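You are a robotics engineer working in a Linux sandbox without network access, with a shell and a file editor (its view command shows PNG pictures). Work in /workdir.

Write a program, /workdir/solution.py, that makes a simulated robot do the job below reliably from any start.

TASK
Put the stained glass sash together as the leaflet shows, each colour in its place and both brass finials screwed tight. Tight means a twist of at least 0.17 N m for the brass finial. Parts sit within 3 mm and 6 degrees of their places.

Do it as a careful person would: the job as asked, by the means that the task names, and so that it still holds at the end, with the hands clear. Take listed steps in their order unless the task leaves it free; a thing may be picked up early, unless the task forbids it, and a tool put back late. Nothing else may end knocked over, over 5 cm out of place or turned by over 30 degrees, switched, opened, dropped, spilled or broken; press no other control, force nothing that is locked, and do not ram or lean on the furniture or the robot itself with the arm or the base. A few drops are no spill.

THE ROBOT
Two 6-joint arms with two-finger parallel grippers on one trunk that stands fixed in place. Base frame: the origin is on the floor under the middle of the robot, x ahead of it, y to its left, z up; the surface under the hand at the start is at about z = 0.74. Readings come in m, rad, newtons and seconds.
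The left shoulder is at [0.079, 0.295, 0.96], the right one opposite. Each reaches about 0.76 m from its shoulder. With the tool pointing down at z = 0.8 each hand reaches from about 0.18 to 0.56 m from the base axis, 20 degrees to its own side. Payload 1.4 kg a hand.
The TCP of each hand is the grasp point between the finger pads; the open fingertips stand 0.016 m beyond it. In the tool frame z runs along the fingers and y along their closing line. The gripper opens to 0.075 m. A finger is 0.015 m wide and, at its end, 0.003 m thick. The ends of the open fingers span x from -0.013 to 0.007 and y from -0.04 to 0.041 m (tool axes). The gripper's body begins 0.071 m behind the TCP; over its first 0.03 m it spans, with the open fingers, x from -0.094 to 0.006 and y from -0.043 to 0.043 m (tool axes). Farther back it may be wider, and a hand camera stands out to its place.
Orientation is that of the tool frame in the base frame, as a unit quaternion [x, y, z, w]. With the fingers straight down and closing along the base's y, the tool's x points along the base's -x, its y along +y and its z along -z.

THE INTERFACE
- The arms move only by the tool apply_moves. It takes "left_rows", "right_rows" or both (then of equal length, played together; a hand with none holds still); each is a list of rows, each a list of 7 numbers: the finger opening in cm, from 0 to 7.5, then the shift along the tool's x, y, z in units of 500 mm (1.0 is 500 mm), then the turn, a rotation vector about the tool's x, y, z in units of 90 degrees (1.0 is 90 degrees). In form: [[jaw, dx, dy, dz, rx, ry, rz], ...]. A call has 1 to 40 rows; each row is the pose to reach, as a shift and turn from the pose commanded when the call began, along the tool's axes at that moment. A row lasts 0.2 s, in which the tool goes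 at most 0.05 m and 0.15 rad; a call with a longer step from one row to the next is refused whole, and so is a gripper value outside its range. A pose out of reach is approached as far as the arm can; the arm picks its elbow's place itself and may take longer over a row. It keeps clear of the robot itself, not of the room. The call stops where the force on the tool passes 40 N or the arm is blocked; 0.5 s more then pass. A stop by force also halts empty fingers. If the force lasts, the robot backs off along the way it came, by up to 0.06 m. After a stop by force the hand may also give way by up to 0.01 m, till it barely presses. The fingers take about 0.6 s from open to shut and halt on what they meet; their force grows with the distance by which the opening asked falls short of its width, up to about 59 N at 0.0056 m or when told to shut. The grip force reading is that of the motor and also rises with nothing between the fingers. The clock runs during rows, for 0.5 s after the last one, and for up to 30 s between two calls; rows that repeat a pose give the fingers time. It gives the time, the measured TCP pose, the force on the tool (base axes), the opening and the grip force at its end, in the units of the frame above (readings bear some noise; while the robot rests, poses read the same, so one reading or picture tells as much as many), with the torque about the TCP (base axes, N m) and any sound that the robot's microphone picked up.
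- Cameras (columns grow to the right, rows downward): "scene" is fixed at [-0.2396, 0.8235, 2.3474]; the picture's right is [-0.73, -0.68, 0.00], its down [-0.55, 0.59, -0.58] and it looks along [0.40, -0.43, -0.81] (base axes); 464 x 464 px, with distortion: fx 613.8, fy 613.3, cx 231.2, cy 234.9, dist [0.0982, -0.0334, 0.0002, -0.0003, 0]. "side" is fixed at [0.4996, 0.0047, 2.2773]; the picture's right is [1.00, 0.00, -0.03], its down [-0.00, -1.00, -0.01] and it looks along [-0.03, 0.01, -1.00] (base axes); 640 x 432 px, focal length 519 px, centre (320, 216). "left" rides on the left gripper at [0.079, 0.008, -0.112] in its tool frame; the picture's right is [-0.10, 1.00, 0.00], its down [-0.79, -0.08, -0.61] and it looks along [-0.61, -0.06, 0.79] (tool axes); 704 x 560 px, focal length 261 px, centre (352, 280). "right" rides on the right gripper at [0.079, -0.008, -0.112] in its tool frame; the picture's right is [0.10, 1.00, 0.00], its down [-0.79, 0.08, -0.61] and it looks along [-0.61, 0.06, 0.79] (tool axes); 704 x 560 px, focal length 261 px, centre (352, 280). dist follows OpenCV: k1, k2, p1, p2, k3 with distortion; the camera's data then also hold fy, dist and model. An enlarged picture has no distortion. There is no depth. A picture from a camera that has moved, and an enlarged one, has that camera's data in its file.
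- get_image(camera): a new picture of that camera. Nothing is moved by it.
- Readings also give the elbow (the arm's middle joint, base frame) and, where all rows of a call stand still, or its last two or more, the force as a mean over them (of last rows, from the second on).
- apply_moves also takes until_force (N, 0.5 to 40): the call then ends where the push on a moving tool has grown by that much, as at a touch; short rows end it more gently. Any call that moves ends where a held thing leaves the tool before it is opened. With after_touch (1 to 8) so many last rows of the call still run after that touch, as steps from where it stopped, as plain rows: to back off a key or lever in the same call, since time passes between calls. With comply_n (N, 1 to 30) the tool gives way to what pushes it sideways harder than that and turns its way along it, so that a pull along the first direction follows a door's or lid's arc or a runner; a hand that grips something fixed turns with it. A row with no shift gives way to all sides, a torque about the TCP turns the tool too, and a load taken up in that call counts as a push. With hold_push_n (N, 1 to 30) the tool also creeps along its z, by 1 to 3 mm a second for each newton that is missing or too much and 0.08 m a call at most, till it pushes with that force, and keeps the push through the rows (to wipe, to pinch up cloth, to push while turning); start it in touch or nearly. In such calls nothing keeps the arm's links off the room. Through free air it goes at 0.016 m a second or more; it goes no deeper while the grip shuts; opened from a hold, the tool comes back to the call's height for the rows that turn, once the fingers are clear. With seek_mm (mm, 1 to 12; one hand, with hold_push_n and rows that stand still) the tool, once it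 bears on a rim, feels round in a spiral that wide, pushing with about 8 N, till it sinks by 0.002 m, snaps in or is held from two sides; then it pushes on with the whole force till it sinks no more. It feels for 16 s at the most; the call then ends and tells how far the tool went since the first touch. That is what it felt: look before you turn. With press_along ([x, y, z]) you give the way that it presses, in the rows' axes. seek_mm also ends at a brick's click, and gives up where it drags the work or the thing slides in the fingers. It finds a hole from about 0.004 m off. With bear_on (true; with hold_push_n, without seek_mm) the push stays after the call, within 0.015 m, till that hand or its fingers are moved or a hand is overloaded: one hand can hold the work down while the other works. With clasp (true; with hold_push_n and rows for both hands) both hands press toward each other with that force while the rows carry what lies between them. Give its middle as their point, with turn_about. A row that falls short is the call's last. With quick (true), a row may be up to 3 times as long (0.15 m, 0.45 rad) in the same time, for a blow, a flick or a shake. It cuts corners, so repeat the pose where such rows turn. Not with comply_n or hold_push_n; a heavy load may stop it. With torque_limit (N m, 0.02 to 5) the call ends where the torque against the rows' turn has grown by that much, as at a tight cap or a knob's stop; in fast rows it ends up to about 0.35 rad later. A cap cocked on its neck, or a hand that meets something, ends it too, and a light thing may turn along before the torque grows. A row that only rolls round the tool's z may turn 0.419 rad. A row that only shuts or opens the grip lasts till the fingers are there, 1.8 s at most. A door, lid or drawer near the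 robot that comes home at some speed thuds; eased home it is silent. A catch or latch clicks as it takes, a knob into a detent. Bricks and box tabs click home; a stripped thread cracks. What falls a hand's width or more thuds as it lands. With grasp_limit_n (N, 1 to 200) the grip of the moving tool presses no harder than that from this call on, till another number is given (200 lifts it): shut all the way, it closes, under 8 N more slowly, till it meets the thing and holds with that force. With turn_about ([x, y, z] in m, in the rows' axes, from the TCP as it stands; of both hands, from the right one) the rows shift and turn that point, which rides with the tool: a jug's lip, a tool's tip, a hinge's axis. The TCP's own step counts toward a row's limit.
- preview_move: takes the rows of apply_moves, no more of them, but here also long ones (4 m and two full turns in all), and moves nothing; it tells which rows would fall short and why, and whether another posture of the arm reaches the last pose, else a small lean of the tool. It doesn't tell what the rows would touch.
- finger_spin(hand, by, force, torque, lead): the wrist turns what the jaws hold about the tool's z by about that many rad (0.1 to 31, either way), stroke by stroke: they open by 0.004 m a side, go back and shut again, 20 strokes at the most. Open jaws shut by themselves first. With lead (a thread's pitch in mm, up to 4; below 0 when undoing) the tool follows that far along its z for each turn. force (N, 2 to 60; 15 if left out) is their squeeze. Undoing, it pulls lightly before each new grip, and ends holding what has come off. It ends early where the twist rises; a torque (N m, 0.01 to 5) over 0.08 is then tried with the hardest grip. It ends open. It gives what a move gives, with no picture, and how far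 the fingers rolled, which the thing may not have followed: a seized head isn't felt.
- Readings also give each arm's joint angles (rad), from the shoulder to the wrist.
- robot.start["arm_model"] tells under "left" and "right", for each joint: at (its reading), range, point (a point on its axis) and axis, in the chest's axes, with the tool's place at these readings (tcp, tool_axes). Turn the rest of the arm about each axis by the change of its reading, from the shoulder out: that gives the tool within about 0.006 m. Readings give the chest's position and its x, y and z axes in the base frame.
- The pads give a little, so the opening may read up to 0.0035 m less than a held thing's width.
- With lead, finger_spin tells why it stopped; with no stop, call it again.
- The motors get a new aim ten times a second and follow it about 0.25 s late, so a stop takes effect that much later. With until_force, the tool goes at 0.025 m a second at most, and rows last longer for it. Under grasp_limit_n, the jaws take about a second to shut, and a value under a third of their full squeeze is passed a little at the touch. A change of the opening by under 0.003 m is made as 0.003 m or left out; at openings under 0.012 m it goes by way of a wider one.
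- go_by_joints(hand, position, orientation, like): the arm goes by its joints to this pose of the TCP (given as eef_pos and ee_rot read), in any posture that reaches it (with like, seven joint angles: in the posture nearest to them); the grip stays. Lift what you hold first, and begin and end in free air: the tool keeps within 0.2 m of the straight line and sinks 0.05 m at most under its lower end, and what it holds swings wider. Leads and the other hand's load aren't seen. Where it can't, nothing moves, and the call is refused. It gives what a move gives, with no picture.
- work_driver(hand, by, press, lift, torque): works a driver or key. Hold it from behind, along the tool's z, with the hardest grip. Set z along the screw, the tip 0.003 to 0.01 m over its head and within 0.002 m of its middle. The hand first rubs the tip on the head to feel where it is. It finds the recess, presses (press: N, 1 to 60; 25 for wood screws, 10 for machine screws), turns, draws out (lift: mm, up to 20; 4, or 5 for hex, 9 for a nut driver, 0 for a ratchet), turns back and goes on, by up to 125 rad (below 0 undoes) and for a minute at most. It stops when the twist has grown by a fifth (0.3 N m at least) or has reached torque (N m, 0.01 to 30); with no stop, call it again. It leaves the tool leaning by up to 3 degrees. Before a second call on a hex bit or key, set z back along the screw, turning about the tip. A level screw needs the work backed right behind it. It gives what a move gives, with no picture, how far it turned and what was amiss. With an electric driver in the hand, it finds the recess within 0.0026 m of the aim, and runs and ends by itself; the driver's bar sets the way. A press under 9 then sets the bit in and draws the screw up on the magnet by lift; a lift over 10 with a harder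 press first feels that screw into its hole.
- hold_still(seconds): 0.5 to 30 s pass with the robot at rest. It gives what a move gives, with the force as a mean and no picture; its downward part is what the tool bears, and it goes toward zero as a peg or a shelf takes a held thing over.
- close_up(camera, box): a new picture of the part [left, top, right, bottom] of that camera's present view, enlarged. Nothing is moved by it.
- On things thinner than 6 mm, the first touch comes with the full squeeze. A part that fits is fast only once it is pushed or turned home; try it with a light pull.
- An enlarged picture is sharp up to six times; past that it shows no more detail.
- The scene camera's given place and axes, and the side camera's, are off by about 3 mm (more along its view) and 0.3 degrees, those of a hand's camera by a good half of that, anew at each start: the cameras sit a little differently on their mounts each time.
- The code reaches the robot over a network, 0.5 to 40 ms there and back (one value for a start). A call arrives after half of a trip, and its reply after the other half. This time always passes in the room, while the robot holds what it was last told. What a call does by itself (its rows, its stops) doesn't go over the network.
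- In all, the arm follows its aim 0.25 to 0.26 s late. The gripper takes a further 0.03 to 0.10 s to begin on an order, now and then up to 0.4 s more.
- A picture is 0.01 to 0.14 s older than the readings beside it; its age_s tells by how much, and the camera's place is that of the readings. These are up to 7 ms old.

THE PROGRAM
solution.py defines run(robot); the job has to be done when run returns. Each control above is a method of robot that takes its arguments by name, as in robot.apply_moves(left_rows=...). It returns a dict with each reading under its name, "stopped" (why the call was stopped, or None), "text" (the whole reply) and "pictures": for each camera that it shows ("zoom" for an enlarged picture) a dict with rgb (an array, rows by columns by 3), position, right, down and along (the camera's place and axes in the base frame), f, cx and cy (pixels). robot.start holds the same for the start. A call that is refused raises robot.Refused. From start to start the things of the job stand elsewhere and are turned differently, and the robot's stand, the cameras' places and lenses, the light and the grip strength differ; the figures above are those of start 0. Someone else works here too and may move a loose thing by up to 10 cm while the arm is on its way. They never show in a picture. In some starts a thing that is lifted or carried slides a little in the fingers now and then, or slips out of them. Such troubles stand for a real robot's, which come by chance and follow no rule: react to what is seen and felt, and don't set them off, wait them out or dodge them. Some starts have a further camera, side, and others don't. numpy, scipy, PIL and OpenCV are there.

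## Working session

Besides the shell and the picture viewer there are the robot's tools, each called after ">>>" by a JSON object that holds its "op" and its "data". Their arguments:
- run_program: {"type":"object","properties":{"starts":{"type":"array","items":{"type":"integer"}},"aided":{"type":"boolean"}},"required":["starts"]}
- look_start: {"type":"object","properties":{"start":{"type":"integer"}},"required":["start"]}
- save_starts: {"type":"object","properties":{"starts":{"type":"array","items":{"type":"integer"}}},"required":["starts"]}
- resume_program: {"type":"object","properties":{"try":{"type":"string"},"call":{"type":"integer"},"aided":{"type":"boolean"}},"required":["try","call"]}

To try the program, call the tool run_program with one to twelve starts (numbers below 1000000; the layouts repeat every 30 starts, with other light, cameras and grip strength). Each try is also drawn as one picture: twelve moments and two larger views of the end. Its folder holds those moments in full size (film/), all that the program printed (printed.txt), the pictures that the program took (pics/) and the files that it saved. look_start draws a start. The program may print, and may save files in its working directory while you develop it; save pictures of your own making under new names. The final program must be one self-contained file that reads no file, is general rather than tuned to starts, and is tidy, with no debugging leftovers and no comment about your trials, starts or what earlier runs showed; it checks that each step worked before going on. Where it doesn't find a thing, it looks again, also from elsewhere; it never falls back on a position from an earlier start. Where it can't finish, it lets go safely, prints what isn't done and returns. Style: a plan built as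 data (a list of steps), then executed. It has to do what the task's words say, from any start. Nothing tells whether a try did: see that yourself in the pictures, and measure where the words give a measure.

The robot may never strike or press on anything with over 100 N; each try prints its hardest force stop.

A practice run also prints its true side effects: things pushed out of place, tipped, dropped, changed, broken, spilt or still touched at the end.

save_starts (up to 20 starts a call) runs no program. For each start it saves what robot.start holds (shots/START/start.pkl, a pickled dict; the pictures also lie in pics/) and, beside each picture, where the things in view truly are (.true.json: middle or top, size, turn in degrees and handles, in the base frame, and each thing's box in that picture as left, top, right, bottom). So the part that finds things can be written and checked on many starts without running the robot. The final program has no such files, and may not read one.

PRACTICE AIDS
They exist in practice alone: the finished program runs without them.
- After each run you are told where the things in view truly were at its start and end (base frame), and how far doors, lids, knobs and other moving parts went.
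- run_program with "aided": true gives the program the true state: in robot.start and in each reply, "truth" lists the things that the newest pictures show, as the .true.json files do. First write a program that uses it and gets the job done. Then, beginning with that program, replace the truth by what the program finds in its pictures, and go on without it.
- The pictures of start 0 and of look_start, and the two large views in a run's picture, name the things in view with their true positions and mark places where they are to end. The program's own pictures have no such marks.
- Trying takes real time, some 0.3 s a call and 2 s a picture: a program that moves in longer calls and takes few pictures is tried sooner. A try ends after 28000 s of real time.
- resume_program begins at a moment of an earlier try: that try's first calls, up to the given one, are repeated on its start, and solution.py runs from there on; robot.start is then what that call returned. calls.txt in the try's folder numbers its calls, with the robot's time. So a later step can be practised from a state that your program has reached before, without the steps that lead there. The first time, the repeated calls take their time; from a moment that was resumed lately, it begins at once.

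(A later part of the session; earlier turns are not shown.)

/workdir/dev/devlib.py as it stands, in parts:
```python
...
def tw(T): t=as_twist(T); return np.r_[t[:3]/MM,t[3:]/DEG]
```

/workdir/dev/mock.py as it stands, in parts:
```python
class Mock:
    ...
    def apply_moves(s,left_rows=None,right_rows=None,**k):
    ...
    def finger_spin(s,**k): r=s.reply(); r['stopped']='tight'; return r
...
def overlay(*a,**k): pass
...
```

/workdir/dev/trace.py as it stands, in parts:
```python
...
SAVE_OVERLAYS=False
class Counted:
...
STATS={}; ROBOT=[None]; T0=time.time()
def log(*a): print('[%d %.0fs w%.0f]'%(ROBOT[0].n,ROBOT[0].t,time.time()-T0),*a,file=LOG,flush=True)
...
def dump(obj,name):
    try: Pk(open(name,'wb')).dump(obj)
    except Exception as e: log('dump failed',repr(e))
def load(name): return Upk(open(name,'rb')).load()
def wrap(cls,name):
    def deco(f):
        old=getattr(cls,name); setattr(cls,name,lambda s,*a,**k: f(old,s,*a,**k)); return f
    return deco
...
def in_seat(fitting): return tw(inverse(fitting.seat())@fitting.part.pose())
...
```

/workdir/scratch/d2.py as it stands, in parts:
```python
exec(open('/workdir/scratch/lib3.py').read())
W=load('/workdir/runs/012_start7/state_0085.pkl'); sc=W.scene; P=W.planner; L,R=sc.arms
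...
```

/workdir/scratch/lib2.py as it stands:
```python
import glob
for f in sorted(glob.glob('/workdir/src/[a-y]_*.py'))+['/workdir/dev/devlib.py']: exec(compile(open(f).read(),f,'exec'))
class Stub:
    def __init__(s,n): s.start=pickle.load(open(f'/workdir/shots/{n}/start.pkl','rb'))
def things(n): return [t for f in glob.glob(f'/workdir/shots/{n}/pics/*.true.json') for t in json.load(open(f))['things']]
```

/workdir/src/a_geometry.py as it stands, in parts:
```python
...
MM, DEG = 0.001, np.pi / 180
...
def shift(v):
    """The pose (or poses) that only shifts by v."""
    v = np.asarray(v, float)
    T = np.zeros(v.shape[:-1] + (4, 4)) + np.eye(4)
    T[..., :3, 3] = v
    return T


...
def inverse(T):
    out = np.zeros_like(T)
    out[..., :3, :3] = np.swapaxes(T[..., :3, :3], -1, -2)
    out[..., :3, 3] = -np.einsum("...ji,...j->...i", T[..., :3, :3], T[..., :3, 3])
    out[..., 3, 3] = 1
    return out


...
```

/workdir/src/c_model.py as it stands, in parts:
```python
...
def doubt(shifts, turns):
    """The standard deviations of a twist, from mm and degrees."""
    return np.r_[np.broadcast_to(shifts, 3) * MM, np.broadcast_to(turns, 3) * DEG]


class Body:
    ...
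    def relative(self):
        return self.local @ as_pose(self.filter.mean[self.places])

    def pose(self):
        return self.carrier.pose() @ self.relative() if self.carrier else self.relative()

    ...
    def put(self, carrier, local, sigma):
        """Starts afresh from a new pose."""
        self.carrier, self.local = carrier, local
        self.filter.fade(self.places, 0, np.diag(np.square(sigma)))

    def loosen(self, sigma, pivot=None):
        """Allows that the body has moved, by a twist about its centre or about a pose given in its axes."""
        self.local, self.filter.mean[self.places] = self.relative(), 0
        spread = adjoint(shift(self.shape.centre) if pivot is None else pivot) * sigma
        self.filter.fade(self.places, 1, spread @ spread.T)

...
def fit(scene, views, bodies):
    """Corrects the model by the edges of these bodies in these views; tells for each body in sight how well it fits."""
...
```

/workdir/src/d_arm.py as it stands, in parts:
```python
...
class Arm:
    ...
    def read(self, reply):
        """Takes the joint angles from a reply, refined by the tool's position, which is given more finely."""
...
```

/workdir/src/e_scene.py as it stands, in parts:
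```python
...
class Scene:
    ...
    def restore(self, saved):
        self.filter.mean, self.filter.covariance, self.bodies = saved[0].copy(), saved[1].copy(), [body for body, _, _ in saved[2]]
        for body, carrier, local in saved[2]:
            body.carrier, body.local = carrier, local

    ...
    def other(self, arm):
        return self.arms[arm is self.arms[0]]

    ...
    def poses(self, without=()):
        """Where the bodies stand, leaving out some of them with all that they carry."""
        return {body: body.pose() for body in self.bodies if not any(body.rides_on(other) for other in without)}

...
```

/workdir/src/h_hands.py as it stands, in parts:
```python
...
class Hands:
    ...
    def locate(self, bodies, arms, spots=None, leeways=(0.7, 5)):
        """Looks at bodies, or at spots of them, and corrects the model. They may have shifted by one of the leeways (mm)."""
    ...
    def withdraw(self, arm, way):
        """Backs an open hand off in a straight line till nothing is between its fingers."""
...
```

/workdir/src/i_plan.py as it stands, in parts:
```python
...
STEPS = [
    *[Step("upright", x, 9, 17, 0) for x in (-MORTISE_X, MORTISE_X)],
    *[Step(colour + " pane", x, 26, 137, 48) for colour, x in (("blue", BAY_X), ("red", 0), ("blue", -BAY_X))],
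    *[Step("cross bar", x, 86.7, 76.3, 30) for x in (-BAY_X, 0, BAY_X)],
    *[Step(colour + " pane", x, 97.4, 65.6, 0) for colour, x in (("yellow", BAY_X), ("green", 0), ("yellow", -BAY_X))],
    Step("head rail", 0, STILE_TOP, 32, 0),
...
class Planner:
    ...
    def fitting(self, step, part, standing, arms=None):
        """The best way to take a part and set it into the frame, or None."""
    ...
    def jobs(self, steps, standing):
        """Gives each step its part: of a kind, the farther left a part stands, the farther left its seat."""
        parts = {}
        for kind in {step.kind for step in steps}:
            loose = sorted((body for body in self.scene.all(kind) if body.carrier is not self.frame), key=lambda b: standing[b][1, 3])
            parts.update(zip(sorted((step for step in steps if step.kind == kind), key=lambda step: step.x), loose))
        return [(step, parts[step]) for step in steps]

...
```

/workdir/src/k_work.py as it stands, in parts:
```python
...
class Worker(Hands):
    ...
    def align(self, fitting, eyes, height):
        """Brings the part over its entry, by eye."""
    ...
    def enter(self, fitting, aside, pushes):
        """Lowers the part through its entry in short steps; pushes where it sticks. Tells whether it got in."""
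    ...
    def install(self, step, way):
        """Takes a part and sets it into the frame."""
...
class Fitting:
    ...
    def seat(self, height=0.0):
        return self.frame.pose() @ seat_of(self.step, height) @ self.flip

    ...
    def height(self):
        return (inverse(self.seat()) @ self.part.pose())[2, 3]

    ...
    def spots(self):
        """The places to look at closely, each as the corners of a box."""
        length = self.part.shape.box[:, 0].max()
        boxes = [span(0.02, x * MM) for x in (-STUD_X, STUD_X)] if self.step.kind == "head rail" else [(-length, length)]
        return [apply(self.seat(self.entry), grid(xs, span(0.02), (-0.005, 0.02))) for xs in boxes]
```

```bash
cd /workdir && cat dev/trace.py dev/ex6.py dev/ex7.py dev/devlib.py dev/mock.py dev/build.sh scratch/m1.py scratch/m2.py scratch/lg.sh scratch/sub.py scratch/lib3.py
```

```text
import io,traceback,functools
LOG=open('log.txt','w') if 'Stub' not in globals() else sys.stdout
SAVE_OVERLAYS=False
class Counted:
    def __init__(s,robot,n=0): s.__dict__.update(robot=robot,n=n,start=robot.start,Refused=robot.Refused,t=0,last=None)
    def __getattr__(s,name):
        f=getattr(s.robot,name)
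        def call(**k):
            s.n+=1; w=time.time(); r=f(**k); s.t=r.get('t',s.t); s.last=r; a=STATS.setdefault(name,[0,0,0]); a[0]+=1; a[1]+=round(time.time()-w,2); a[2]+=len(k.get('left_rows') or k.get('right_rows') or [])
            txt=r.get('text','')
            extra=[l for l in txt.split('\n') if not l.startswith(('t:','left_','right_','chest ')) and l.strip() and 'joints allow' not in l] if name not in ('get_image','close_up') else []
            if extra: log('   !',name,' | '.join(extra)[:400])
            return r
        return call
STATS={}; ROBOT=[None]; T0=time.time()
def log(*a): print('[%d %.0fs w%.0f]'%(ROBOT[0].n,ROBOT[0].t,time.time()-T0),*a,file=LOG,flush=True)
class Pk(pickle.Pickler):
    def persistent_id(s,o):
        if o is ROBOT[0]: return 'robot'
        if isinstance(o,np.ndarray) and o.dtype==np.uint8 and o.ndim==3: return ('png',cv2.imencode('.jpg',o,[cv2.IMWRITE_JPEG_QUALITY,97])[1].tobytes())
        if isinstance(o,Shape): return 'shape:'+next(k for k,v in SHAPES.items() if v is o)
        if isinstance(o,type) and globals().get(o.__name__) is o: return 'class:'+o.__name__
class Upk(pickle.Unpickler):
    def persistent_load(s,p): return cv2.imdecode(np.frombuffer(p[1],np.uint8),1) if p[0]=='png' else ROBOT[0] if p=='robot' else SHAPES[p[6:]] if p[:6]=='shape:' else globals()[p[6:]]
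def dump(obj,name):
    try: Pk(open(name,'wb')).dump(obj)
    except Exception as e: log('dump failed',repr(e))
def load(name): return Upk(open(name,'rb')).load()
def wrap(cls,name):
    def deco(f):
        old=getattr(cls,name); setattr(cls,name,lambda s,*a,**k: f(old,s,*a,**k)); return f
    return deco
FITS=[]; _fit=fit
def fit(scene,views,bodies):
    r=_fit(scene,views,bodies); FITS.append((views,r)); return r
def in_seat(fitting): return tw(inverse(fitting.seat())@fitting.part.pose())
@wrap(Hands,'locate')
def _(old,s,bodies,arms,*a,**k):
    FITS.clear(); before=[b.pose() for b in bodies]; rel=[b.relative() for b in bodies]; ok=False
    saved=s.scene.save()
    try: r=old(s,bodies,arms,*a,**k); ok=True; return r
    finally:
        log('  look' if ok else '  LOST',''.join(a.hand[0] for a in arms),'; '.join('%s %s d%s'%(b,'/'.join('%.2f'%r.get(b,-1) for _,r in FITS),tw(inverse(T)@b.relative()).round(1)) for b,T in zip(bodies,rel)))
        if FITS and (SAVE_OVERLAYS or not ok):
            for i,v in enumerate(FITS[0][0]): overlay(s.scene,v,'o%04d_%d.jpg'%(ROBOT[0].n,i))
        if FITS and (SAVE_OVERLAYS or not ok): dump((s.scene,saved,bodies,FITS[0][0]),'loc_%04d.pkl'%ROBOT[0].n)
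@wrap(Worker,'take')
def _(old,s,way):
    log('take',way.body,way.arm,'grasp',tw(way.grasp.poses).round(0),'rough' if way.grasp.rough else '','at',way.body.centre().round(3)*100); old(s,way); log('  width %.1f force %.0f'%(way.arm.width*1000,way.arm.reply[way.arm.hand+'_gripper_force']))
@wrap(Worker,'settle')
def _(old,s,arm,target,point=FINGERTIP,*a,**k):
    n=ROBOT[0].n; m=arm.miss(target,point); old(s,arm,target,point,*a,**k); log('  settle',ROBOT[0].n-n,m*1000,'->',arm.miss(target,point)*1000,tw(target@inverse(arm.pose()))[3:])
def traced(name):
    @wrap(Worker,name)
    def _(old,s,fitting,*a,**k):
        saved={n:getattr(Arm,n) for n in ('steer','press','glide')}; tr=[]
        for n,f in saved.items(): setattr(Arm,n,lambda a_,*b,f=f,n=n,**c: (f(a_,*b,**c),tr.append(('' if n=='steer' else n[0].upper())+'(%.1f %.1f %.1f)'%tuple(in_seat(fitting)[:3])))[0])
        r=None
        try: r=old(s,fitting,*a,**k); return r
        finally:
            for n,f in saved.items(): setattr(Arm,n,f)
            log('  '+name,r,' '.join(tr),in_seat(fitting)[3:].round(1))
traced('enter'); traced('lower')
START=7; RESUME='/workdir/runs/012_start7/state_0118.pkl'; SAVE_OVERLAYS=True; UPTO=12
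def run(robot):
    ROBOT[0]=robot=Counted(robot)
    if RESUME:
        W=load(RESUME); robot.n=int(RESUME[-8:-4]); sc=W.scene; P=W.planner
    else:
        W=Worker(robot); sc=W.scene; from_truth(sc,[t for f in glob.glob(f'/workdir/shots/{START}/pics/*.true.json') for t in json.load(open(f))['things']])
        P=W.planner=Planner(sc); W.frame=P.frame
        for a in sc.arms:
            a.resume(); a.follow([REST],.035); fit(sc,[W.picture(a.camera)],sc.bodies); W.watch(a,W.frame.centre()[None],distances=(.35,)); fit(sc,[W.picture(a.camera)],sc.bodies); W.travel(a,REST)
        now=sc.poses()
        for site in itertools.islice(P.sites(now),5):
            moves,bad=P.preparation(site,P.jobs(STEPS,now),now,{})
            if not bad: break
        W.site=site; W.moves=moves; W.done=0
    try:
        while W.moves:
            dump(W,'state_%04d.pkl'%robot.n); W.carry(W.moves.pop(0))
        while W.done<UPTO:
            dump(W,'state_%04d.pkl'%robot.n)
            step,part=P.jobs(STEPS[W.done:],sc.poses())[0]; log('STEP',step)
            W.install(step,P.fitting(step,part,sc.poses())); W.done+=1
        dump(W,'state_%04d.pkl'%robot.n)
    except Exception as e:
        log(traceback.format_exc()); print(repr(e))
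    log(STATS,'cpu',time.process_time())
RESUME='/workdir/runs/013_start7/state_0146.pkl'; SAVE_OVERLAYS=True; UPTO=14
def screw(self,fitting,eyes):
    arm=fitting.arm; h=arm.hand
    self.align(fitting,eyes,fitting.entry+7*MM); self.enter(fitting,(0,0),False)
    self.locate([fitting.part,self.frame],eyes,fitting.spots(),leeways=(1,)); log('seat',in_seat(fitting))
    arm.burden=[]; fitting.part.put(self.frame,inverse(self.frame.pose())@fitting.part.pose(),doubt([.5,.5,2],1))
    for i in range(5):
        r=self.robot.finger_spin(hand=h,by=12,force=25,torque=0.25,lead=1.5); arm.read(r); arm.aim=arm.q; arm.astray=True; arm.jaw=arm.width
        log('spin',{k:v for k,v in r.items() if k not in('text','pictures') and not k.startswith(('chest',self.scene.other(arm).hand))})
        fitting.part.loosen(doubt([.3,.3,3],.5))
        try: self.locate([fitting.part],eyes,fitting.spots(),leeways=(.3,))
        except Lost: pass
        log('seat',in_seat(fitting),'tool',tw(inverse(fitting.seat())@arm.pose()))
        if r['stopped']: break
    self.withdraw(arm,Z)
Worker.screw=screw
def run(robot):
    ROBOT[0]=robot=Counted(robot)
    W=load(RESUME); robot.n=int(RESUME[-8:-4]); sc=W.scene; P=W.planner; F=W.frame
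    if F.pose()[1,0]<0:
        kids=[(b,b.pose()) for b in sc.bodies if b.carrier is F]; T=at_rest(F,F.pose()); F.put(None,T,table_doubt(T,1,1))
        for b,T in kids: b.put(F,inverse(F.pose())@T,doubt(.3,.2))
    T=F.pose(); T=at_rest(F,T); F.put(None,T,table_doubt(T,1,.5))
    for b in sc.bodies:
        if b.carrier is None and b is not F: T=at_rest(b,b.pose()); b.put(None,T,table_doubt(T,1,1))
    for b,st in zip(sorted([b for b in sc.bodies if b.carrier is F],key=lambda b:b.relative()[0,3]),STEPS): b.put(F,seat_of(st),doubt([.3,.3,.1],.3))
    try:
        while W.done<UPTO:
            dump(W,'state_%04d.pkl'%robot.n)
            step,part=P.jobs(STEPS[W.done:],sc.poses())[0]; log('STEP',step)
            try: W.install(step,P.fitting(step,part,sc.poses()))
            except Lost as e:
                if part.carrier is not F or step.kind!='finial': raise
            W.done=11 if W.done==2 else W.done+1
        dump(W,'state_%04d.pkl'%robot.n)
    except Exception as e:
        log(traceback.format_exc()); print(repr(e))
    log(STATS,'cpu',time.process_time())
import pickle,time,json,glob,os,sys
np.set_printoptions(precision=2, suppress=True, linewidth=200)
def from_truth(scene,things):
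    th={(t['name'],tuple(t['centre'])):t for t in things}
    racks=[]
    for t in th.values():
        T=shift([*t['centre'][:2],TABLE_Z])@turn(Z,t['yaw']*DEG)
        k={'sash frame':'frame','cross bar':'cross bar','head rail':'head rail','yellow pane':'rack','brass finial':'finial'}.get(t['name'])
        if k=='finial': T=T@shift([-.016,0,.012])@turn(Y,np.pi/2)
        if k: scene.add(k,None,T,table_doubt(T,1,1 if k!='finial' else 5))
    U=[t for t in th.values() if t['name']=='upright bar']
    T=shift([*np.mean([t['centre'][:2] for t in U],0),TABLE_Z])@turn(Z,U[0]['yaw']*DEG); blk=scene.add('block',None,T,table_doubt(T,1,1))
    for s in (-1,1): scene.add('upright',blk,shift([0,s*.035,.006]),doubt([.5,.5,.2],[.5,.5,1]))
    for t in th.values():
        if t['name'].endswith(' pane'):
            r=min(scene.all('rack'),key=lambda r:np.linalg.norm(r.centre()-t['centre'])); y=apply(inverse(r.pose()),[t['centre']])[0,1]
            scene.add(t['name'],r,shift([0,round(y/.06)*.06,.006]),doubt([1,.4,.2],[1.5,.1,.5]))
def overlay(scene,view,name=None,bodies=None):
    im=np.clip(255*(view.rgb/255)**0.8,0,255).astype(np.uint8).copy()
    for b in bodies or scene.bodies:
        o=Outline(view,b,scene,True)
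        if len(o.rows)<3: continue
        o.probe(FINEST); o.evidence(np.zeros(6))
        for p,w,sg in zip(o.pixels,o.weights,o.signed): cv2.circle(im,(int(p[0]*16),int(p[1]*16)),12,((0,255,0) if sg else (0,255,255)) if w>.25 else (255,0,255),-1,cv2.LINE_AA,4)
    if name: cv2.imwrite(name,im[...,::-1],[cv2.IMWRITE_JPEG_QUALITY,88] if name.endswith('jpg') else [])
    return im
def tw(T): t=as_twist(T); return np.r_[t[:3]/MM,t[3:]/DEG]
class Mock:
    class Refused(Exception): pass
    def __init__(s,n):
        s.start=pickle.load(open(f'/workdir/shots/{n}/start.pkl','rb')); s.start['truth']=things(n)
        s.q={h:np.delete(s.start[h+'_joint angles'],2) for h in SIDE}; s.w={h:.075 for h in SIDE}; s.calls=0; s.rows=0; s.pics=0; s.width_of=lambda h:0.02
    def reply(s,**k):
        s.calls+=1; r=dict(stopped=None,text='',t=0,**k)
        for h in SIDE:
            r[h+'_joint angles']=np.insert(s.q[h],2,0).tolist(); r[h+'_eef_pos']=chain(h,s.q[h])[6,:3,3].tolist(); r[h+'_grip_width']=s.w[h]
            r[h+'_gripper_force']=0; r[h+'_mean force']=r[h+'_wrist_force']=r[h+'_wrist_torque']=[0,0,0]
        return r
    def apply_moves(s,left_rows=None,right_rows=None,**k):
        for h,rows in (('left',left_rows),('right',right_rows)):
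            if rows is None: continue
            assert 1<=len(rows)<=40; T0=chain(h,s.q[h])[6]; P=T0; s.rows+=len(rows)
            for r in rows:
                assert 0<=r[0]<=7.5
                T=T0@as_pose(np.array(r[1:])*np.repeat([.5,np.pi/2],3)); d=as_twist(inverse(P)@T); P=T
                assert np.linalg.norm(d[:3])<=.05 and (np.linalg.norm(d[3:])<=.15 or np.linalg.norm(d[3:5])<1e-3 and abs(d[5])<.419),d
            s.q[h]=joints_for(h,T); assert not np.isnan(s.q[h]).any(); s.w[h]=r[0]/100 if r[0]>0 else s.width_of(h)
        return s.reply()
    def go_by_joints(s,hand,position,orientation,like): s.q[hand]=joints_for(hand,pose(position,Rotation.from_quat(orientation))); return s.reply()
    def hold_still(s,seconds): return s.reply()
    def finger_spin(s,**k): r=s.reply(); r['stopped']='tight'; return r
    def get_image(s,camera): s.pics+=1; return s.reply(pictures={camera:s.start['pictures'][camera]})
    def close_up(s,camera,box): s.pics+=1; return s.reply(pictures={'zoom':s.start['pictures'][camera]})
def fit(scene,views,bodies): return {b:.6 for b in bodies}
def overlay(*a,**k): pass
FRICTION*=1e-3
#!/bin/sh
# usage: build.sh [extra files]  -> solution.py
cd /workdir; if [ $# -eq 0 ]; then cat src/[a-z]_*.py > solution.py; else cat src/[a-z]_*.py dev/devlib.py "$@" > solution.py; fi; python -m py_compile solution.py
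exec(open('/workdir/scratch/lib2.py').read()); os.makedirs('/tmp/mock',exist_ok=True); os.chdir('/tmp/mock')
for f in ['/workdir/dev/mock.py','/workdir/dev/trace.py',sys.argv[1]]: exec(compile(open(f).read(),f,'exec'))
def dump(*a): pass
m=Mock(int(sys.argv[2])); START=int(sys.argv[2])
@wrap(Worker,'take')
def _(old,s,way): m.width_of=lambda h: float(way.grasp.widths); old(s,way)
t=time.time(); run(m); print(m.calls,m.rows,m.pics,time.time()-t)
exec(open('/workdir/scratch/lib2.py').read()); os.makedirs('/tmp/mock',exist_ok=True); os.chdir('/tmp/mock')
for f in ['/workdir/dev/mock.py','/workdir/dev/trace.py',sys.argv[1]]: exec(compile(open(f).read(),f,'exec'))
def dump(*a): pass
m=Mock(int(sys.argv[2])); START=int(sys.argv[2]); STIFFNESS=STIFFNESS*1e3
@wrap(Worker,'take')
def _(old,s,way): m.width_of=lambda h: float(way.grasp.widths); old(s,way)
_load=load
def load(n):
    W=_load(n)
    for a in W.arms: m.q[a.hand]=a.q; a.aim=a.q; a.lags*=1e-3
    return W
t=time.time(); run(m); print(m.calls,m.rows,m.pics,time.time()-t)
#!/bin/sh
# usage: lg.sh run [from] [to]
grep -v -e '^  File' -e '^    [a-zA-Z~^]' -e '^     ' -e 'joints allow a turn.*]$' /workdir/runs/$1*/log.txt | cut -c1-${W:-230} | awk -F'[][ ]' -v a=${2:-0} -v b=${3:-99999} '{n=($2+0>0)?$2+0:n} n>=a && n<=b'
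def sub(f,a,b,c=1):
    f='/workdir/'+f; s=open(f).read(); assert a in s,(f,a); open(f,'w').write(s.replace(a,b) if c==0 else s.replace(a,b,c))
exec(open('/workdir/scratch/lib2.py').read()); os.makedirs('/tmp/mock',exist_ok=True); os.chdir('/tmp/mock')
exec(compile(open('/workdir/dev/trace.py').read(),'trace','exec'))
class Dummy: n=0;t=0
ROBOT[0]=Dummy()
```

>>> {"op": "resume_program", "data": {"try": "013_start7", "call": 146}}

```text
start 7: the program ran to its end; ended at 372 s after 73 calls; force stops 0; side effects: none; picture: runs/016_start7/film.png
truly, at the start (base frame, m): sash frame middle [0.476, 0.027, 0.837], turned -87.0 degrees; upright bar middle [0.454, 0.458, 0.828], turned -88.0 degrees; upright bar middle [0.524, 0.46, 0.828], turned -88.0 degrees; blue pane middle [0.407, 0.268, 0.778], turned -85.0 degrees; red pane middle [0.512, -0.219, 0.778], turned -73.0 degrees; blue pane middle [0.398, -0.255, 0.778], turned -73.0 degrees; yellow pane middle [0.455, -0.237, 0.778], turned -73.0 degrees; green pane middle [0.527, 0.278, 0.778], turned -85.0 degrees; yellow pane middle [0.467, 0.273, 0.778], turned -85.0 degrees; cross bar middle [0.658, 0.094, 0.747], turned -159.0 degrees; cross bar middle [0.382, 0.156, 0.747], turned -63.0 degrees; cross bar middle [0.564, 0.142, 0.747], turned -88.0 degrees; head rail middle [0.277, -0.164, 0.75], turned 101.0 degrees; brass finial middle [0.297, 0.482, 0.752], turned 168.0 degrees; brass finial middle [0.362, 0.012, 0.752], turned -32.0 degrees; mullion block middle [0.489, 0.459, 0.751], turned -88.0 degrees
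truly, at the end (base frame, m): sash frame middle [0.343, -0.001, 0.837], turned -70.0 degrees; upright bar middle [0.328, 0.04, 0.831], turned 110.0 degrees; upright bar middle [0.357, -0.042, 0.831], turned 110.0 degrees; blue pane middle [0.314, 0.08, 0.798], turned -70.0 degrees; red pane middle [0.512, -0.219, 0.778], turned -73.0 degrees; blue pane middle [0.398, -0.255, 0.778], turned -73.0 degrees; yellow pane middle [0.455, -0.237, 0.778], turned -73.0 degrees; green pane middle [0.527, 0.278, 0.778], turned -85.0 degrees; yellow pane middle [0.467, 0.273, 0.778], turned -85.0 degrees; cross bar middle [0.361, 0.42, 0.747], turned -87.0 degrees; cross bar middle [0.382, 0.156, 0.747], turned -63.0 degrees; cross bar middle [0.564, 0.142, 0.747], turned -88.0 degrees; head rail middle [0.344, -0.002, 0.932], turned 110.0 degrees; brass finial middle [0.323, 0.54, 0.756], turned 124.0 degrees; brass finial middle [0.428, -0.483, 0.756], turned 109.0 degrees; pane rack middle [0.455, -0.237, 0.75], turned -73.0 degrees
Lost("the head rail isn't where it was")
```

```bash
cd /workdir; scratch/lg.sh 016; ls runs/016_start7 | head -80 | tr '\n' ' '
```

```text
[146 0s w0] STEP Step(kind='blue pane', x=87.4, z=26, entry=137, fall=48)
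[146 0s w0] take blue pane left hand grasp [  8.   0.  69.   0. 150.   0.]  at [40.7 26.8 77.8]
[148 276s w6]   look l blue pane 0.57/0.57 d[ 0.1  0.4 -0.   0.5 -0.   0.1]
[150 280s w12]   look l blue pane 0.55/0.55 d[ 0.  -0.1 -0.  -0.1 -0.   0.1]
[152 283s w15]   settle 1 [ 1.2  -0.62  0.58] -> [-0.21 -0.06  0.88] [-0.03  0.03 -0.02]
[153 284s w17]   width 3.0 force 60
[158 291s w32]   look lr blue pane 0.70/0.70 d[-0.2 -0.   0.4  0.1 -0.1  0.2]; frame 0.60/0.60 d[-0.6 -0.  -0.   0.   0.  -0. ]
[161 297s w40]   settle 3 [ 1.25 -1.75 -8.85] -> [0.39 0.19 1.39] [-0.05 -0.18  0.17]
[163 297s w43]   look lr blue pane 0.66 d[-0.  -0.   0.4 -0.1  0.1 -0.1]; frame 0.42 d[ 0.9 -0.6  0.   0.  -0.  -0.2]
[164 299s w46]   settle 1 [0.93 0.83 0.98] -> [ 0.05 -0.24  1.12] [-0.17 -0.36 -0.06]
[166 299s w48]   look lr blue pane 0.67 d[ 0.  0.  0.  0. -0.  0.]; frame 0.48 d[ 0.2 -0.1  0.   0.  -0.   0. ]
[170 304s w56]   settle 4 [ -0.03   0.04 -11.09] -> [ 0.9  -0.64  1.02] [-0.15 -0.33 -0.04]
[175 309s w64]   enter True (-1.2 -0.8 139.1) (-0.8 -0.7 139.0) (-0.8 -0.7 139.1) (-0.9 -0.6 139.0) (0.7 0.2 136.0) (0.4 0.2 133.3) (-0.1 -0.2 131.1) (0.9 0.4 129.7) (0.7 0.5 126.8) [-0.1 -0.2  0.1]
[178 316s w74]   lower True G(0.0 -0.5 86.9) G(-0.2 -1.3 46.1) G(0.1 -1.7 38.1) [-0.2 -0.  -0.3]
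[183 320s w80]   look lr blue pane 0.66 d[-0.4  0.8  2.1  0.5  0.2  0.3]
[183 320s w80] STEP Step(kind='head rail', x=0, z=163, entry=32, fall=0)
[183 320s w80] take head rail left hand grasp [   1.   -0.   22. -179.    0.   16.]  at [ 27.7 -16.3  75. ]
[186 331s w92]   look l head rail 0.62/0.63 d[ 0.7  0.1  0.   0.  -0.  -0. ]
[188 334s w95]   look l head rail 0.66/0.67 d[ 0.3 -0.1  0.   0.   0.  -0. ]
[191 337s w98]   settle 2 [-0.49  3.82 -1.76] -> [-0.34  0.44  1.65] [ 0.31  0.04 -0.19]
[192 338s w99]   width 29.5 force 60
[197 349s w120]   look lr head rail 0.46/0.45 d[ 0.5 -0.1  2.4  0.3 -0.1 -0.3]; frame 0.55/0.55 d[-0.7  0.2 -0.  -0.   0.  -0. ]
[199 355s w126]   settle 2 [  0.07  -0.46 -17.31] -> [0.04 0.01 0.46] [ 0.15  0.15 -0.06]
[203 355s w130]   look lr head rail 0.56 d[-0.3  0.1 -0.5 -0.2  0.5  0.2]; frame 0.45 d[-1.2  0.2  0.  -0.   0.   0.1]
[207 359s w135]   settle 4 [ 0.78  1.05 -2.79] -> [ 0.72 -0.66  1.92] [-0.19 -0.55  0.13]
[211 364s w140]   enter True (-0.5 0.3 34.4) (0.4 -1.1 32.6) (0.9 2.4 32.7) (0.9 0.5 33.1) (-0.2 -0.9 31.0) (-0.5 0.1 28.4) (0.2 -0.9 25.7) (-0.9 0.4 23.3) [ 0.3  0.1 -0.2]
[214 368s w147]   lower True G(-0.9 0.1 18.0) G(-1.0 -0.4 17.3) P(-0.8 -0.1 18.0) [-0.6  1.  -0.2]
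[219 372s w154]   LOST lr head rail 0.05 d[0. 0. 0. 0. 0. 0.]
[219 372s w154] Traceback (most recent call last):
<run_path>.Lost: the head rail isn't where it was

[219 372s w154] {'apply_moves': [53, 114.86999999999999, 247], 'close_up': [17, 15.629999999999999, 0], 'get_image': [3, 3.28, 0]} cpu 21.619650265
calls.txt film film.png loc_0148.pkl loc_0150.pkl loc_0158.pkl loc_0163.pkl loc_0166.pkl loc_0183.pkl loc_0186.pkl loc_0188.pkl loc_0197.pkl loc_0203.pkl loc_0219.pkl log.txt o0148_0.jpg o0150_0.jpg o0158_0.jpg o0158_1.jpg o0163_0.jpg o0163_1.jpg o0166_0.jpg o0166_1.jpg o0183_0.jpg o0183_1.jpg o0186_0.jpg o0188_0.jpg o0197_0.jpg o0197_1.jpg o0203_0.jpg o0203_1.jpg o0203_2.jpg o0203_3.jpg o0219_0.jpg o0219_1.jpg pics printed.txt solution.py state_0146.pkl state_0183.pkl 
```

```bash
cd /workdir && cat scratch/mo.py; python scratch/mo.py /tmp/a.png 2 1 runs/016_start7/o0219_0.jpg runs/016_start7/o0219_1.jpg runs/016_start7/o0203_2.jpg runs/016_start7/o0203_3.jpg; tail -22 runs/016_start7/calls.txt | cut -c1-200
```

```text
import sys,cv2,numpy as np
# usage: mo.py out cols scale files...
out,cols,sc=sys.argv[1],int(sys.argv[2]),float(sys.argv[3])
ims=[]
for f in sys.argv[4:]:
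    rot=f.endswith(':r'); f=f[:-2] if rot else f
    im=cv2.imread(f)
    if rot: im=im[::-1,::-1].copy()
    im=cv2.resize(im,None,fx=sc,fy=sc,interpolation=cv2.INTER_AREA if sc<1 else cv2.INTER_CUBIC)
    cv2.putText(im,f.split('/')[-1][:-4],(3,14),0,0.5,(0,255,255),1); ims.append(im)
H=max(i.shape[0] for i in ims);W=max(i.shape[1] for i in ims)
ims=[cv2.copyMakeBorder(i,0,H-i.shape[0],0,W-i.shape[1],0) for i in ims]
while len(ims)%cols: ims.append(ims[0]*0)
cv2.imwrite(out,np.vstack([np.hstack(ims[i:i+cols]) for i in range(0,len(ims),cols)]))
198 353.6 s apply_moves
199 354.6 s apply_moves
200 354.7 s close_up
201 354.7 s close_up
202 354.8 s close_up
203 354.8 s close_up
204 356.7 s apply_moves
205 357.7 s apply_moves
206 358.4 s apply_moves
207 359.4 s apply_moves
208 360.9 s apply_moves
209 361.9 s apply_moves
210 362.8 s apply_moves
211 363.8 s apply_moves
212 365.7 s apply_moves
213 367.3 s apply_moves
214 368.4 s apply_moves
215 369.2 s apply_moves
216 370.1 s apply_moves
217 371.7 s apply_moves
218 371.7 s get_image
219 371.8 s close_up
```

View /tmp/a.png

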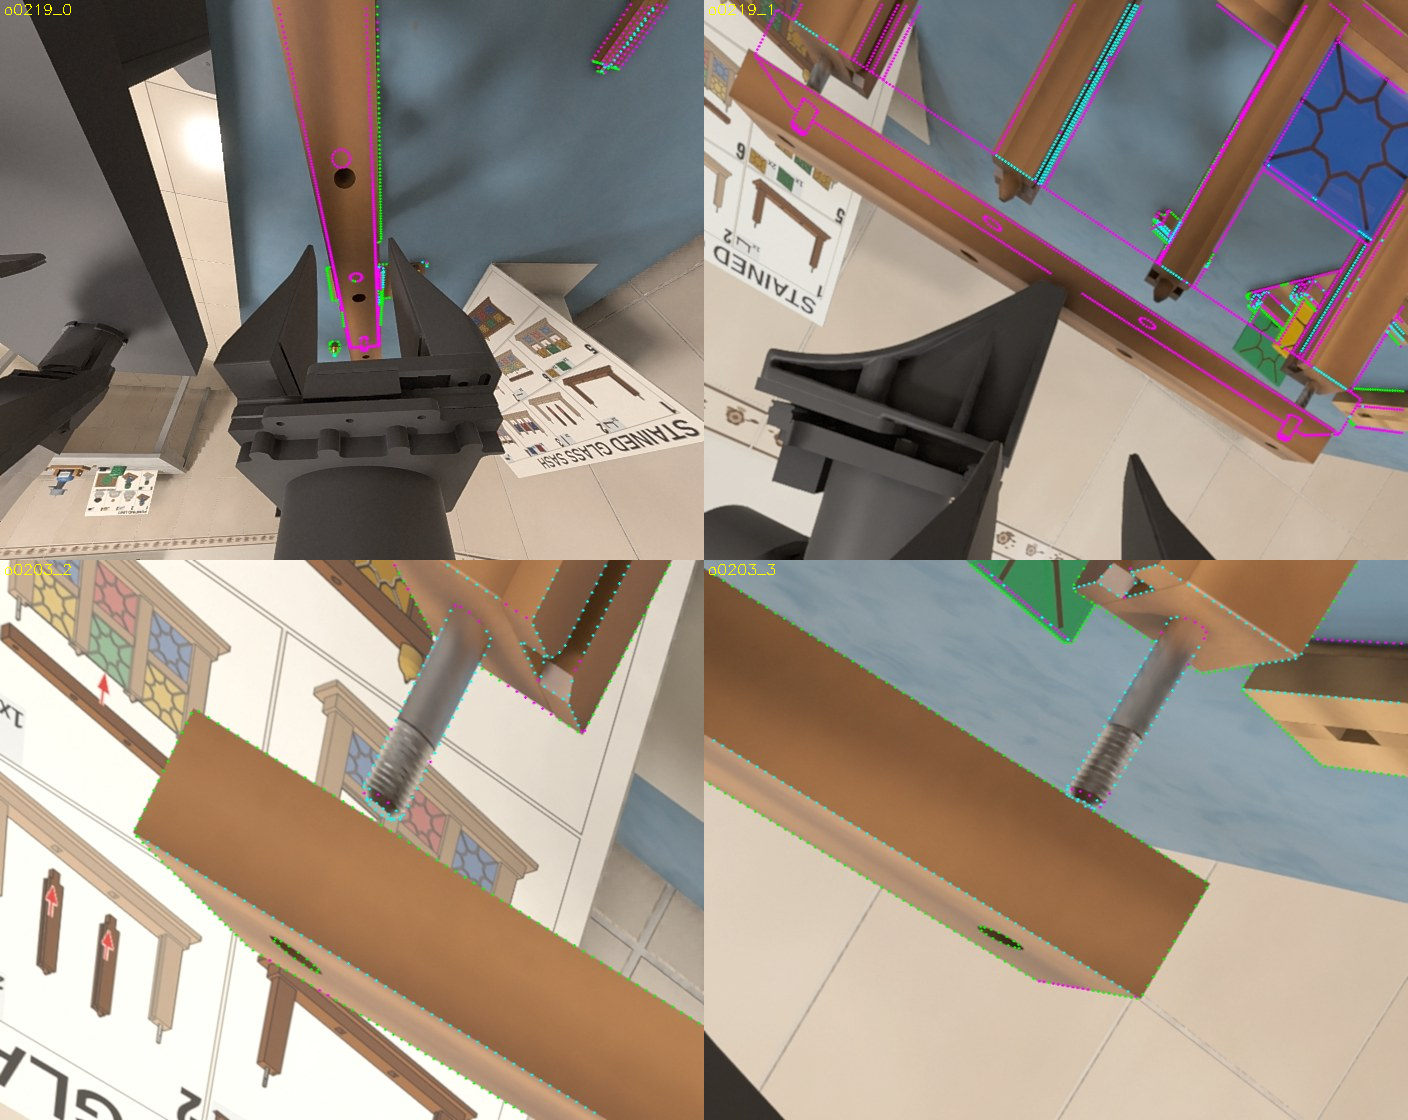

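```bash
cd /workdir && cat > scratch/h1.py <<'EOF'
exec(open('/workdir/scratch/lib3.py').read())
sc,saved,bodies,views=load('/workdir/runs/016_start7/loc_0219.pkl')
b=bodies[0]; sc.restore(saved); b.put(b.carrier,shift([0,0,.019])@b.relative(),doubt([1,1,3],[1,1.5,.5]))
print(fit(sc,views,sc.bodies)[b], tw(b.relative()))
for i,v in enumerate(views): overlay(sc,v,'/tmp/o%d.png'%i)
im=views[1].rgb
cv2.imwrite('/tmp/c0.png',cv2.resize(im[20:140,50:200,::-1],None,fx=4,fy=4,interpolation=cv2.INTER_CUBIC))
cv2.imwrite('/tmp/c1.png',cv2.resize(im[340:460,530:680,::-1],None,fx=4,fy=4,interpolation=cv2.INTER_CUBIC))
EOF
OMP_NUM_THREADS=1 python scratch/h1.py; python scratch/mo.py /tmp/a.png 2 1 /tmp/c0.png /tmp/c1.png
```

```text
0.581785589247846 [ -2.32  -0.21 181.23   2.69   0.15  -0.34]
```

View /tmp/a.png

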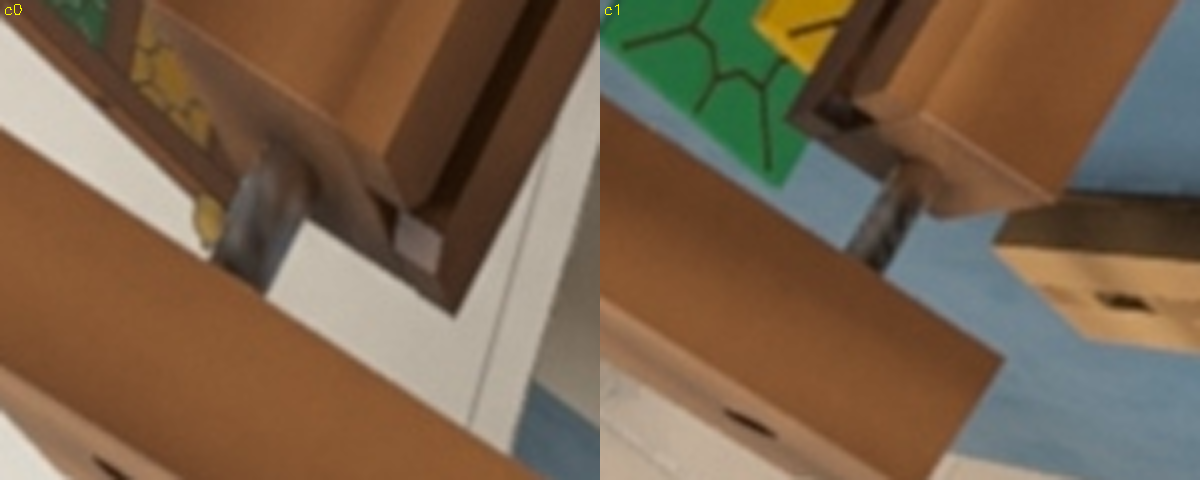

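```bash
cd /workdir && cat > dev/ex8.py <<'EOF'
RESUME='/workdir/runs/016_start7/state_0183.pkl'; SAVE_OVERLAYS=True; UPTO=14
def brief(r,other): return {k:v for k,v in r.items() if k not in('text','pictures') and not k.startswith(('chest',other)) and 'joint' not in k and 'elbow' not in k}
def screw(self,fitting,eyes):
    arm=fitting.arm; h=arm.hand
    self.align(fitting,eyes,fitting.entry+7*MM); self.enter(fitting,(0,0),False)
    self.locate([fitting.part,self.frame],eyes,fitting.spots(),leeways=(1,)); log('seat',in_seat(fitting))
    arm.burden=[]; fitting.part.put(self.frame,inverse(self.frame.pose())@fitting.part.pose(),doubt([.5,.5,2],1))
    for i in range(5):
        r=self.robot.finger_spin(hand=h,by=12,force=25,torque=0.25,lead=1.5); arm.read(r); arm.aim=arm.q; arm.astray=True; arm.jaw=arm.width
        log('spin',brief(r,self.scene.other(arm).hand))
        fitting.part.loosen(doubt([.3,.3,3],.5))
        try: self.locate([fitting.part],eyes,fitting.spots(),leeways=(.3,))
        except Lost: pass
        log('seat',in_seat(fitting),'tool',tw(inverse(fitting.seat())@arm.pose()))
        if r['stopped']: break
    self.withdraw(arm,Z)
Worker.screw=screw
@wrap(Worker,'lower')
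def _(old,self,fitting):
    r=old(self,fitting); arm=fitting.arm
    if fitting.step.kind=='head rail':
        self.locate([fitting.part,self.frame],self.arms,fitting.spots(),leeways=(1,)); log('seat',in_seat(fitting))
        if fitting.height()>3*MM:
            r=self.robot.apply_moves(**{arm.hand+'_rows':[[0]*7]*2},hold_push_n=8,seek_mm=3); arm.read(r); arm.aim=arm.q+arm.lags.mean(axis=0); arm.astray=True
            log('seek',brief(r,self.scene.other(arm).hand)); log('seat',in_seat(fitting))
            self.locate([fitting.part,self.frame],self.arms,fitting.spots(),leeways=(1,4)); log('seat',in_seat(fitting))
        return True
    return r
def run(robot):
    ROBOT[0]=robot=Counted(robot)
    W=load(RESUME); robot.n=int(RESUME[-8:-4]); sc=W.scene; P=W.planner; F=W.frame
    try:
        while W.done<UPTO:
            dump(W,'state_%04d.pkl'%robot.n)
            step,part=P.jobs(STEPS[W.done:],sc.poses())[0]; log('STEP',step)
            try: W.install(step,P.fitting(step,part,sc.poses()))
            except Lost as e:
                if part.carrier is not F or step.kind!='finial': raise
            W.done+=1
        dump(W,'state_%04d.pkl'%robot.n)
    except Exception as e:
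        log(traceback.format_exc()); print(repr(e))
    log(STATS,'cpu',time.process_time())
EOF
dev/build.sh dev/trace.py dev/ex8.py && OMP_NUM_THREADS=1 python scratch/m2.py /workdir/dev/ex8.py 7 2>&1 | tail -5 | cut -c1-200
```

```text
[265 0s w7] spin {'stopped': 'tight', 't': 0, 'left_eef_pos': [0.2972529633577611, 0.12328501457266329, 0.9438238139913849], 'left_grip_width': 0.024, 'left_gripper_force': 0, 'left_mean force': [0, 0
[267 0s w7]   look lr finial 0.60 d[0. 0. 0. 0. 0. 0.]
[267 0s w7] seat [-0.01 -0.01  1.45 -0.07 -0.06 -0.06] tool [  -0.03    1.38   21.44  127.18 -127.33    0.17]
[268 0s w7] {'apply_moves': [48, 0.0, 355], 'close_up': [31, 0.0, 0], 'get_image': [3, 0.0, 0], 'finger_spin': [2, 0.0, 0], 'go_by_joints': [1, 0.0, 0]} cpu 7.542332868
85 355 34 6.774495363235474
```

>>> {"op": "resume_program", "data": {"try": "016_start7", "call": 183}}

```text
start 7: the program ran to its end; ended at 366 s after 34 calls; force stops 0; side effects: or head is still touched; picture: runs/017_start7/film.png
truly, at the start (base frame, m): sash frame middle [0.476, 0.027, 0.837], turned -87.0 degrees; upright bar middle [0.454, 0.458, 0.828], turned -88.0 degrees; upright bar middle [0.524, 0.46, 0.828], turned -88.0 degrees; blue pane middle [0.407, 0.268, 0.778], turned -85.0 degrees; red pane middle [0.512, -0.219, 0.778], turned -73.0 degrees; blue pane middle [0.398, -0.255, 0.778], turned -73.0 degrees; yellow pane middle [0.455, -0.237, 0.778], turned -73.0 degrees; green pane middle [0.527, 0.278, 0.778], turned -85.0 degrees; yellow pane middle [0.467, 0.273, 0.778], turned -85.0 degrees; cross bar middle [0.658, 0.094, 0.747], turned -159.0 degrees; cross bar middle [0.382, 0.156, 0.747], turned -63.0 degrees; cross bar middle [0.564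, 0.142, 0.747], turned -88.0 degrees; head rail middle [0.277, -0.164, 0.75], turned 101.0 degrees; brass finial middle [0.297, 0.482, 0.752], turned 168.0 degrees; brass finial middle [0.362, 0.012, 0.752], turned -32.0 degrees; mullion block middle [0.489, 0.459, 0.751], turned -88.0 degrees
truly, at the end (base frame, m): sash frame middle [0.343, -0.001, 0.837], turned -70.0 degrees; upright bar middle [0.328, 0.04, 0.831], turned 110.0 degrees; upright bar middle [0.357, -0.042, 0.831], turned 110.0 degrees; blue pane middle [0.314, 0.08, 0.798], turned -70.0 degrees; red pane middle [0.512, -0.219, 0.778], turned -73.0 degrees; blue pane middle [0.398, -0.255, 0.778], turned -73.0 degrees; yellow pane middle [0.455, -0.237, 0.778], turned -73.0 degrees; green pane middle [0.527, 0.278, 0.778], turned -85.0 degrees; yellow pane middle [0.467, 0.273, 0.778], turned -85.0 degrees; cross bar middle [0.361, 0.42, 0.747], turned -87.0 degrees; cross bar middle [0.382, 0.156, 0.747], turned -63.0 degrees; cross bar middle [0.564, 0.142, 0.747], turned -88.0 degrees; head rail middle [0.344, -0.002, 0.932], turned 110.0 degrees; brass finial middle [0.323, 0.54, 0.756], turned 124.0 degrees; brass finial middle [0.428, -0.483, 0.756], turned 109.0 degrees; pane rack middle [0.455, -0.237, 0.75], turned -73.0 degrees
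Lost("the frame isn't where it was")
```

```bash
cd /workdir; scratch/lg.sh 017 197;  python scratch/mo.py /tmp/a.png 2 0.8 $(ls runs/017_start7/o02*jpg | tail -4)
```

```text
[197 348s w100]   look lr head rail 0.46/0.46 d[-0.3  0.   1.4  0.2  0.1 -0. ]; frame 0.54/0.55 d[-1.   0.3  0.  -0.   0.  -0. ]
[200 354s w108]   settle 3 [ -0.33   0.77 -16.94] -> [-0.26  0.41 -1.2 ] [ 0.34  0.05 -0.06]
[204 354s w112]   look lr head rail 0.52 d[ 0.2  0.1 -0.2  0.1  0.3  0. ]; frame 0.38 d[-0.9 -0.  -0.   0.   0.   0.1]
[207 358s w116]   settle 3 [ 0.91  0.56 -5.39] -> [0.09 0.11 0.87] [ 0.17 -0.16 -0.1 ]
[210 361s w119]   enter True (-1.1 -0.2 36.8) (-1.0 -0.3 36.6) (-0.1 0.1 34.1) (-0.4 -0.0 31.1) (1.3 0.5 24.8) (-0.7 0.2 23.1) [-0.1 -0.  -0.1]
[213 365s w127]   lower True G(-1.0 -0.5 16.8) G(-1.3 -0.5 16.8) P(-1.1 -0.3 17.5) [-0.5  1.3 -0. ]
[217 365s w131]   LOST lr head rail 0.58 d[-0.  0.  0.  0.  0.  0.]; frame 0.09 d[ 0.  0. -0.  0.  0.  0.]
[217 365s w131] Traceback (most recent call last):
<run_path>.Lost: the frame isn't where it was

[217 365s w131] {'apply_moves': [22, 45.550000000000004, 117], 'close_up': [10, 7.870000000000001, 0], 'get_image': [2, 1.85, 0]} cpu 10.990055827
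```

View /tmp/a.png

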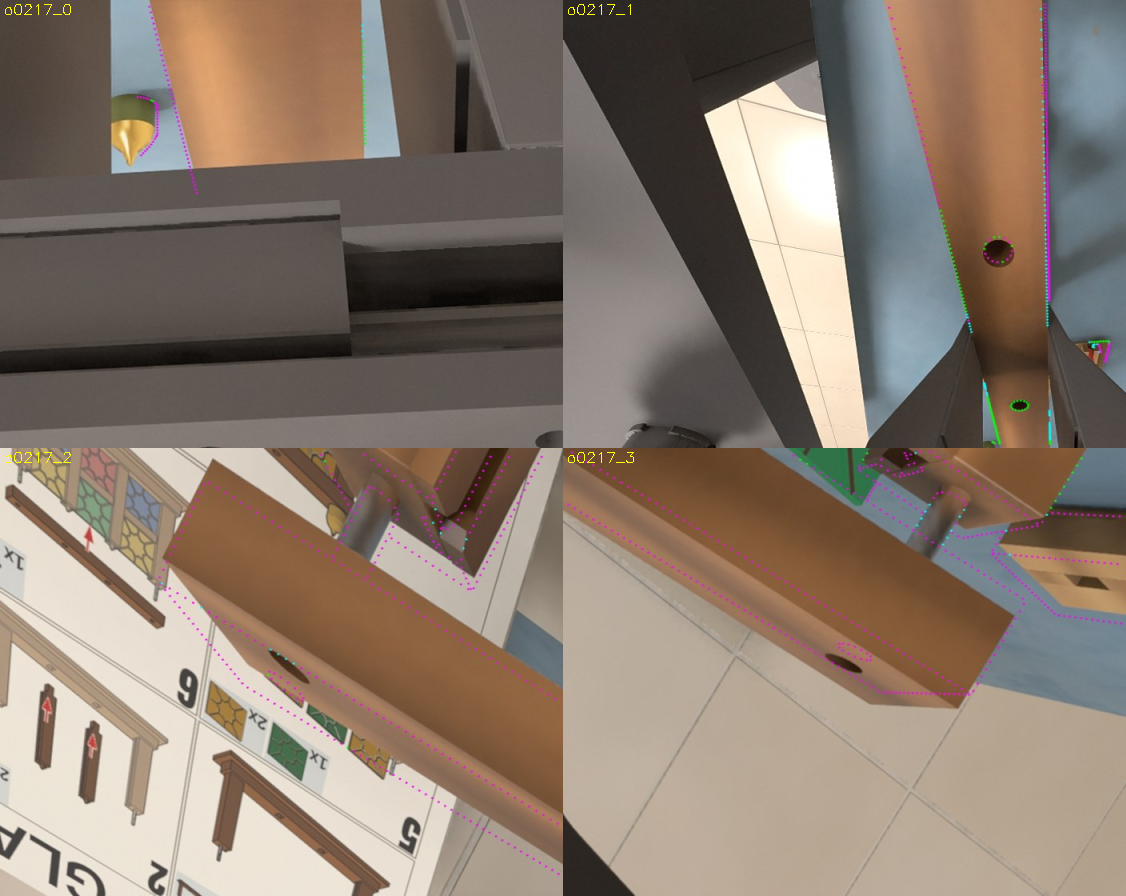

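```bash
cd /workdir && ls runs/017_start7/pics | tr '\n' ' '; python - <<'EOF'
import json,glob
for f in sorted(glob.glob('/workdir/runs/017_start7/pics/*.json')):
    d=json.load(open(f)); print(f[-18:],{k:v for k,v in d.items() if k in('position','along','age_s','f')})
EOF
```

```text
219_zoom.json 219_zoom.png 223_zoom.json 223_zoom.png 225_zoom.json 225_zoom.png 234_left.json 234_left.png 235_right.json 235_right.png 239_zoom.json 239_zoom.png 240_zoom.json 240_zoom.png 241_zoom.json 241_zoom.png 242_zoom.json 242_zoom.png 252_zoom.json 252_zoom.png 253_zoom.json 253_zoom.png 254_zoom.json 254_zoom.png 255_zoom.json 255_zoom.png pics/219_zoom.json {'position': [0.097, -0.0334, 0.9825], 'along': [0.9071, 0.4035, 0.1201], 'f': 1139.7, 'age_s': 0.022}
pics/223_zoom.json {'position': [0.2472, -0.0703, 0.9025], 'along': [0.1164, -0.7739, -0.6225], 'f': 387.1, 'age_s': 0.034}
pics/225_zoom.json {'position': [0.2487, -0.0707, 0.8728], 'along': [0.1162, -0.7673, -0.6308], 'f': 334.0, 'age_s': 0.045}
pics/234_left.json {'position': [0.3037, 0.0903, 1.0699], 'along': [0.2452, -0.7369, -0.63], 'f': 260.6, 'age_s': 0.045}
ics/235_right.json {'position': [0.104, -0.0542, 1.0076], 'along': [0.8839, 0.4628, 0.0678], 'f': 260.6, 'age_s': 0.051}
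pics/239_zoom.json {'position': [0.3028, 0.0907, 1.0555], 'along': [0.2481, -0.7381, -0.6274], 'f': 1568.2, 'age_s': 0.045}
pics/240_zoom.json {'position': [0.3028, 0.0907, 1.0555], 'along': [0.2481, -0.738, -0.6275], 'f': 486.7, 'age_s': 0.051}
pics/241_zoom.json {'position': [0.1039, -0.0539, 1.0078], 'along': [0.8836, 0.4632, 0.0685], 'f': 1310.6, 'age_s': 0.024}
pics/242_zoom.json {'position': [0.104, -0.0539, 1.0078], 'along': [0.8836, 0.4632, 0.0685], 'f': 1568.2, 'age_s': 0.031}
pics/252_zoom.json {'position': [0.3024, 0.0899, 1.0313], 'along': [0.2563, -0.7434, -0.6178], 'f': 1568.2, 'age_s': 0.031}
pics/253_zoom.json {'position': [0.3024, 0.0898, 1.0313], 'along': [0.2563, -0.7434, -0.6178], 'f': 415.8, 'age_s': 0.024}
pics/254_zoom.json {'position': [0.1035, -0.053, 1.0078], 'along': [0.8831, 0.4634, 0.0739], 'f': 1310.6, 'age_s': 0.053}
pics/255_zoom.json {'position': [0.1035, -0.053, 1.0078], 'along': [0.8831, 0.4634, 0.0739], 'f': 1568.2, 'age_s': 0.047}
```

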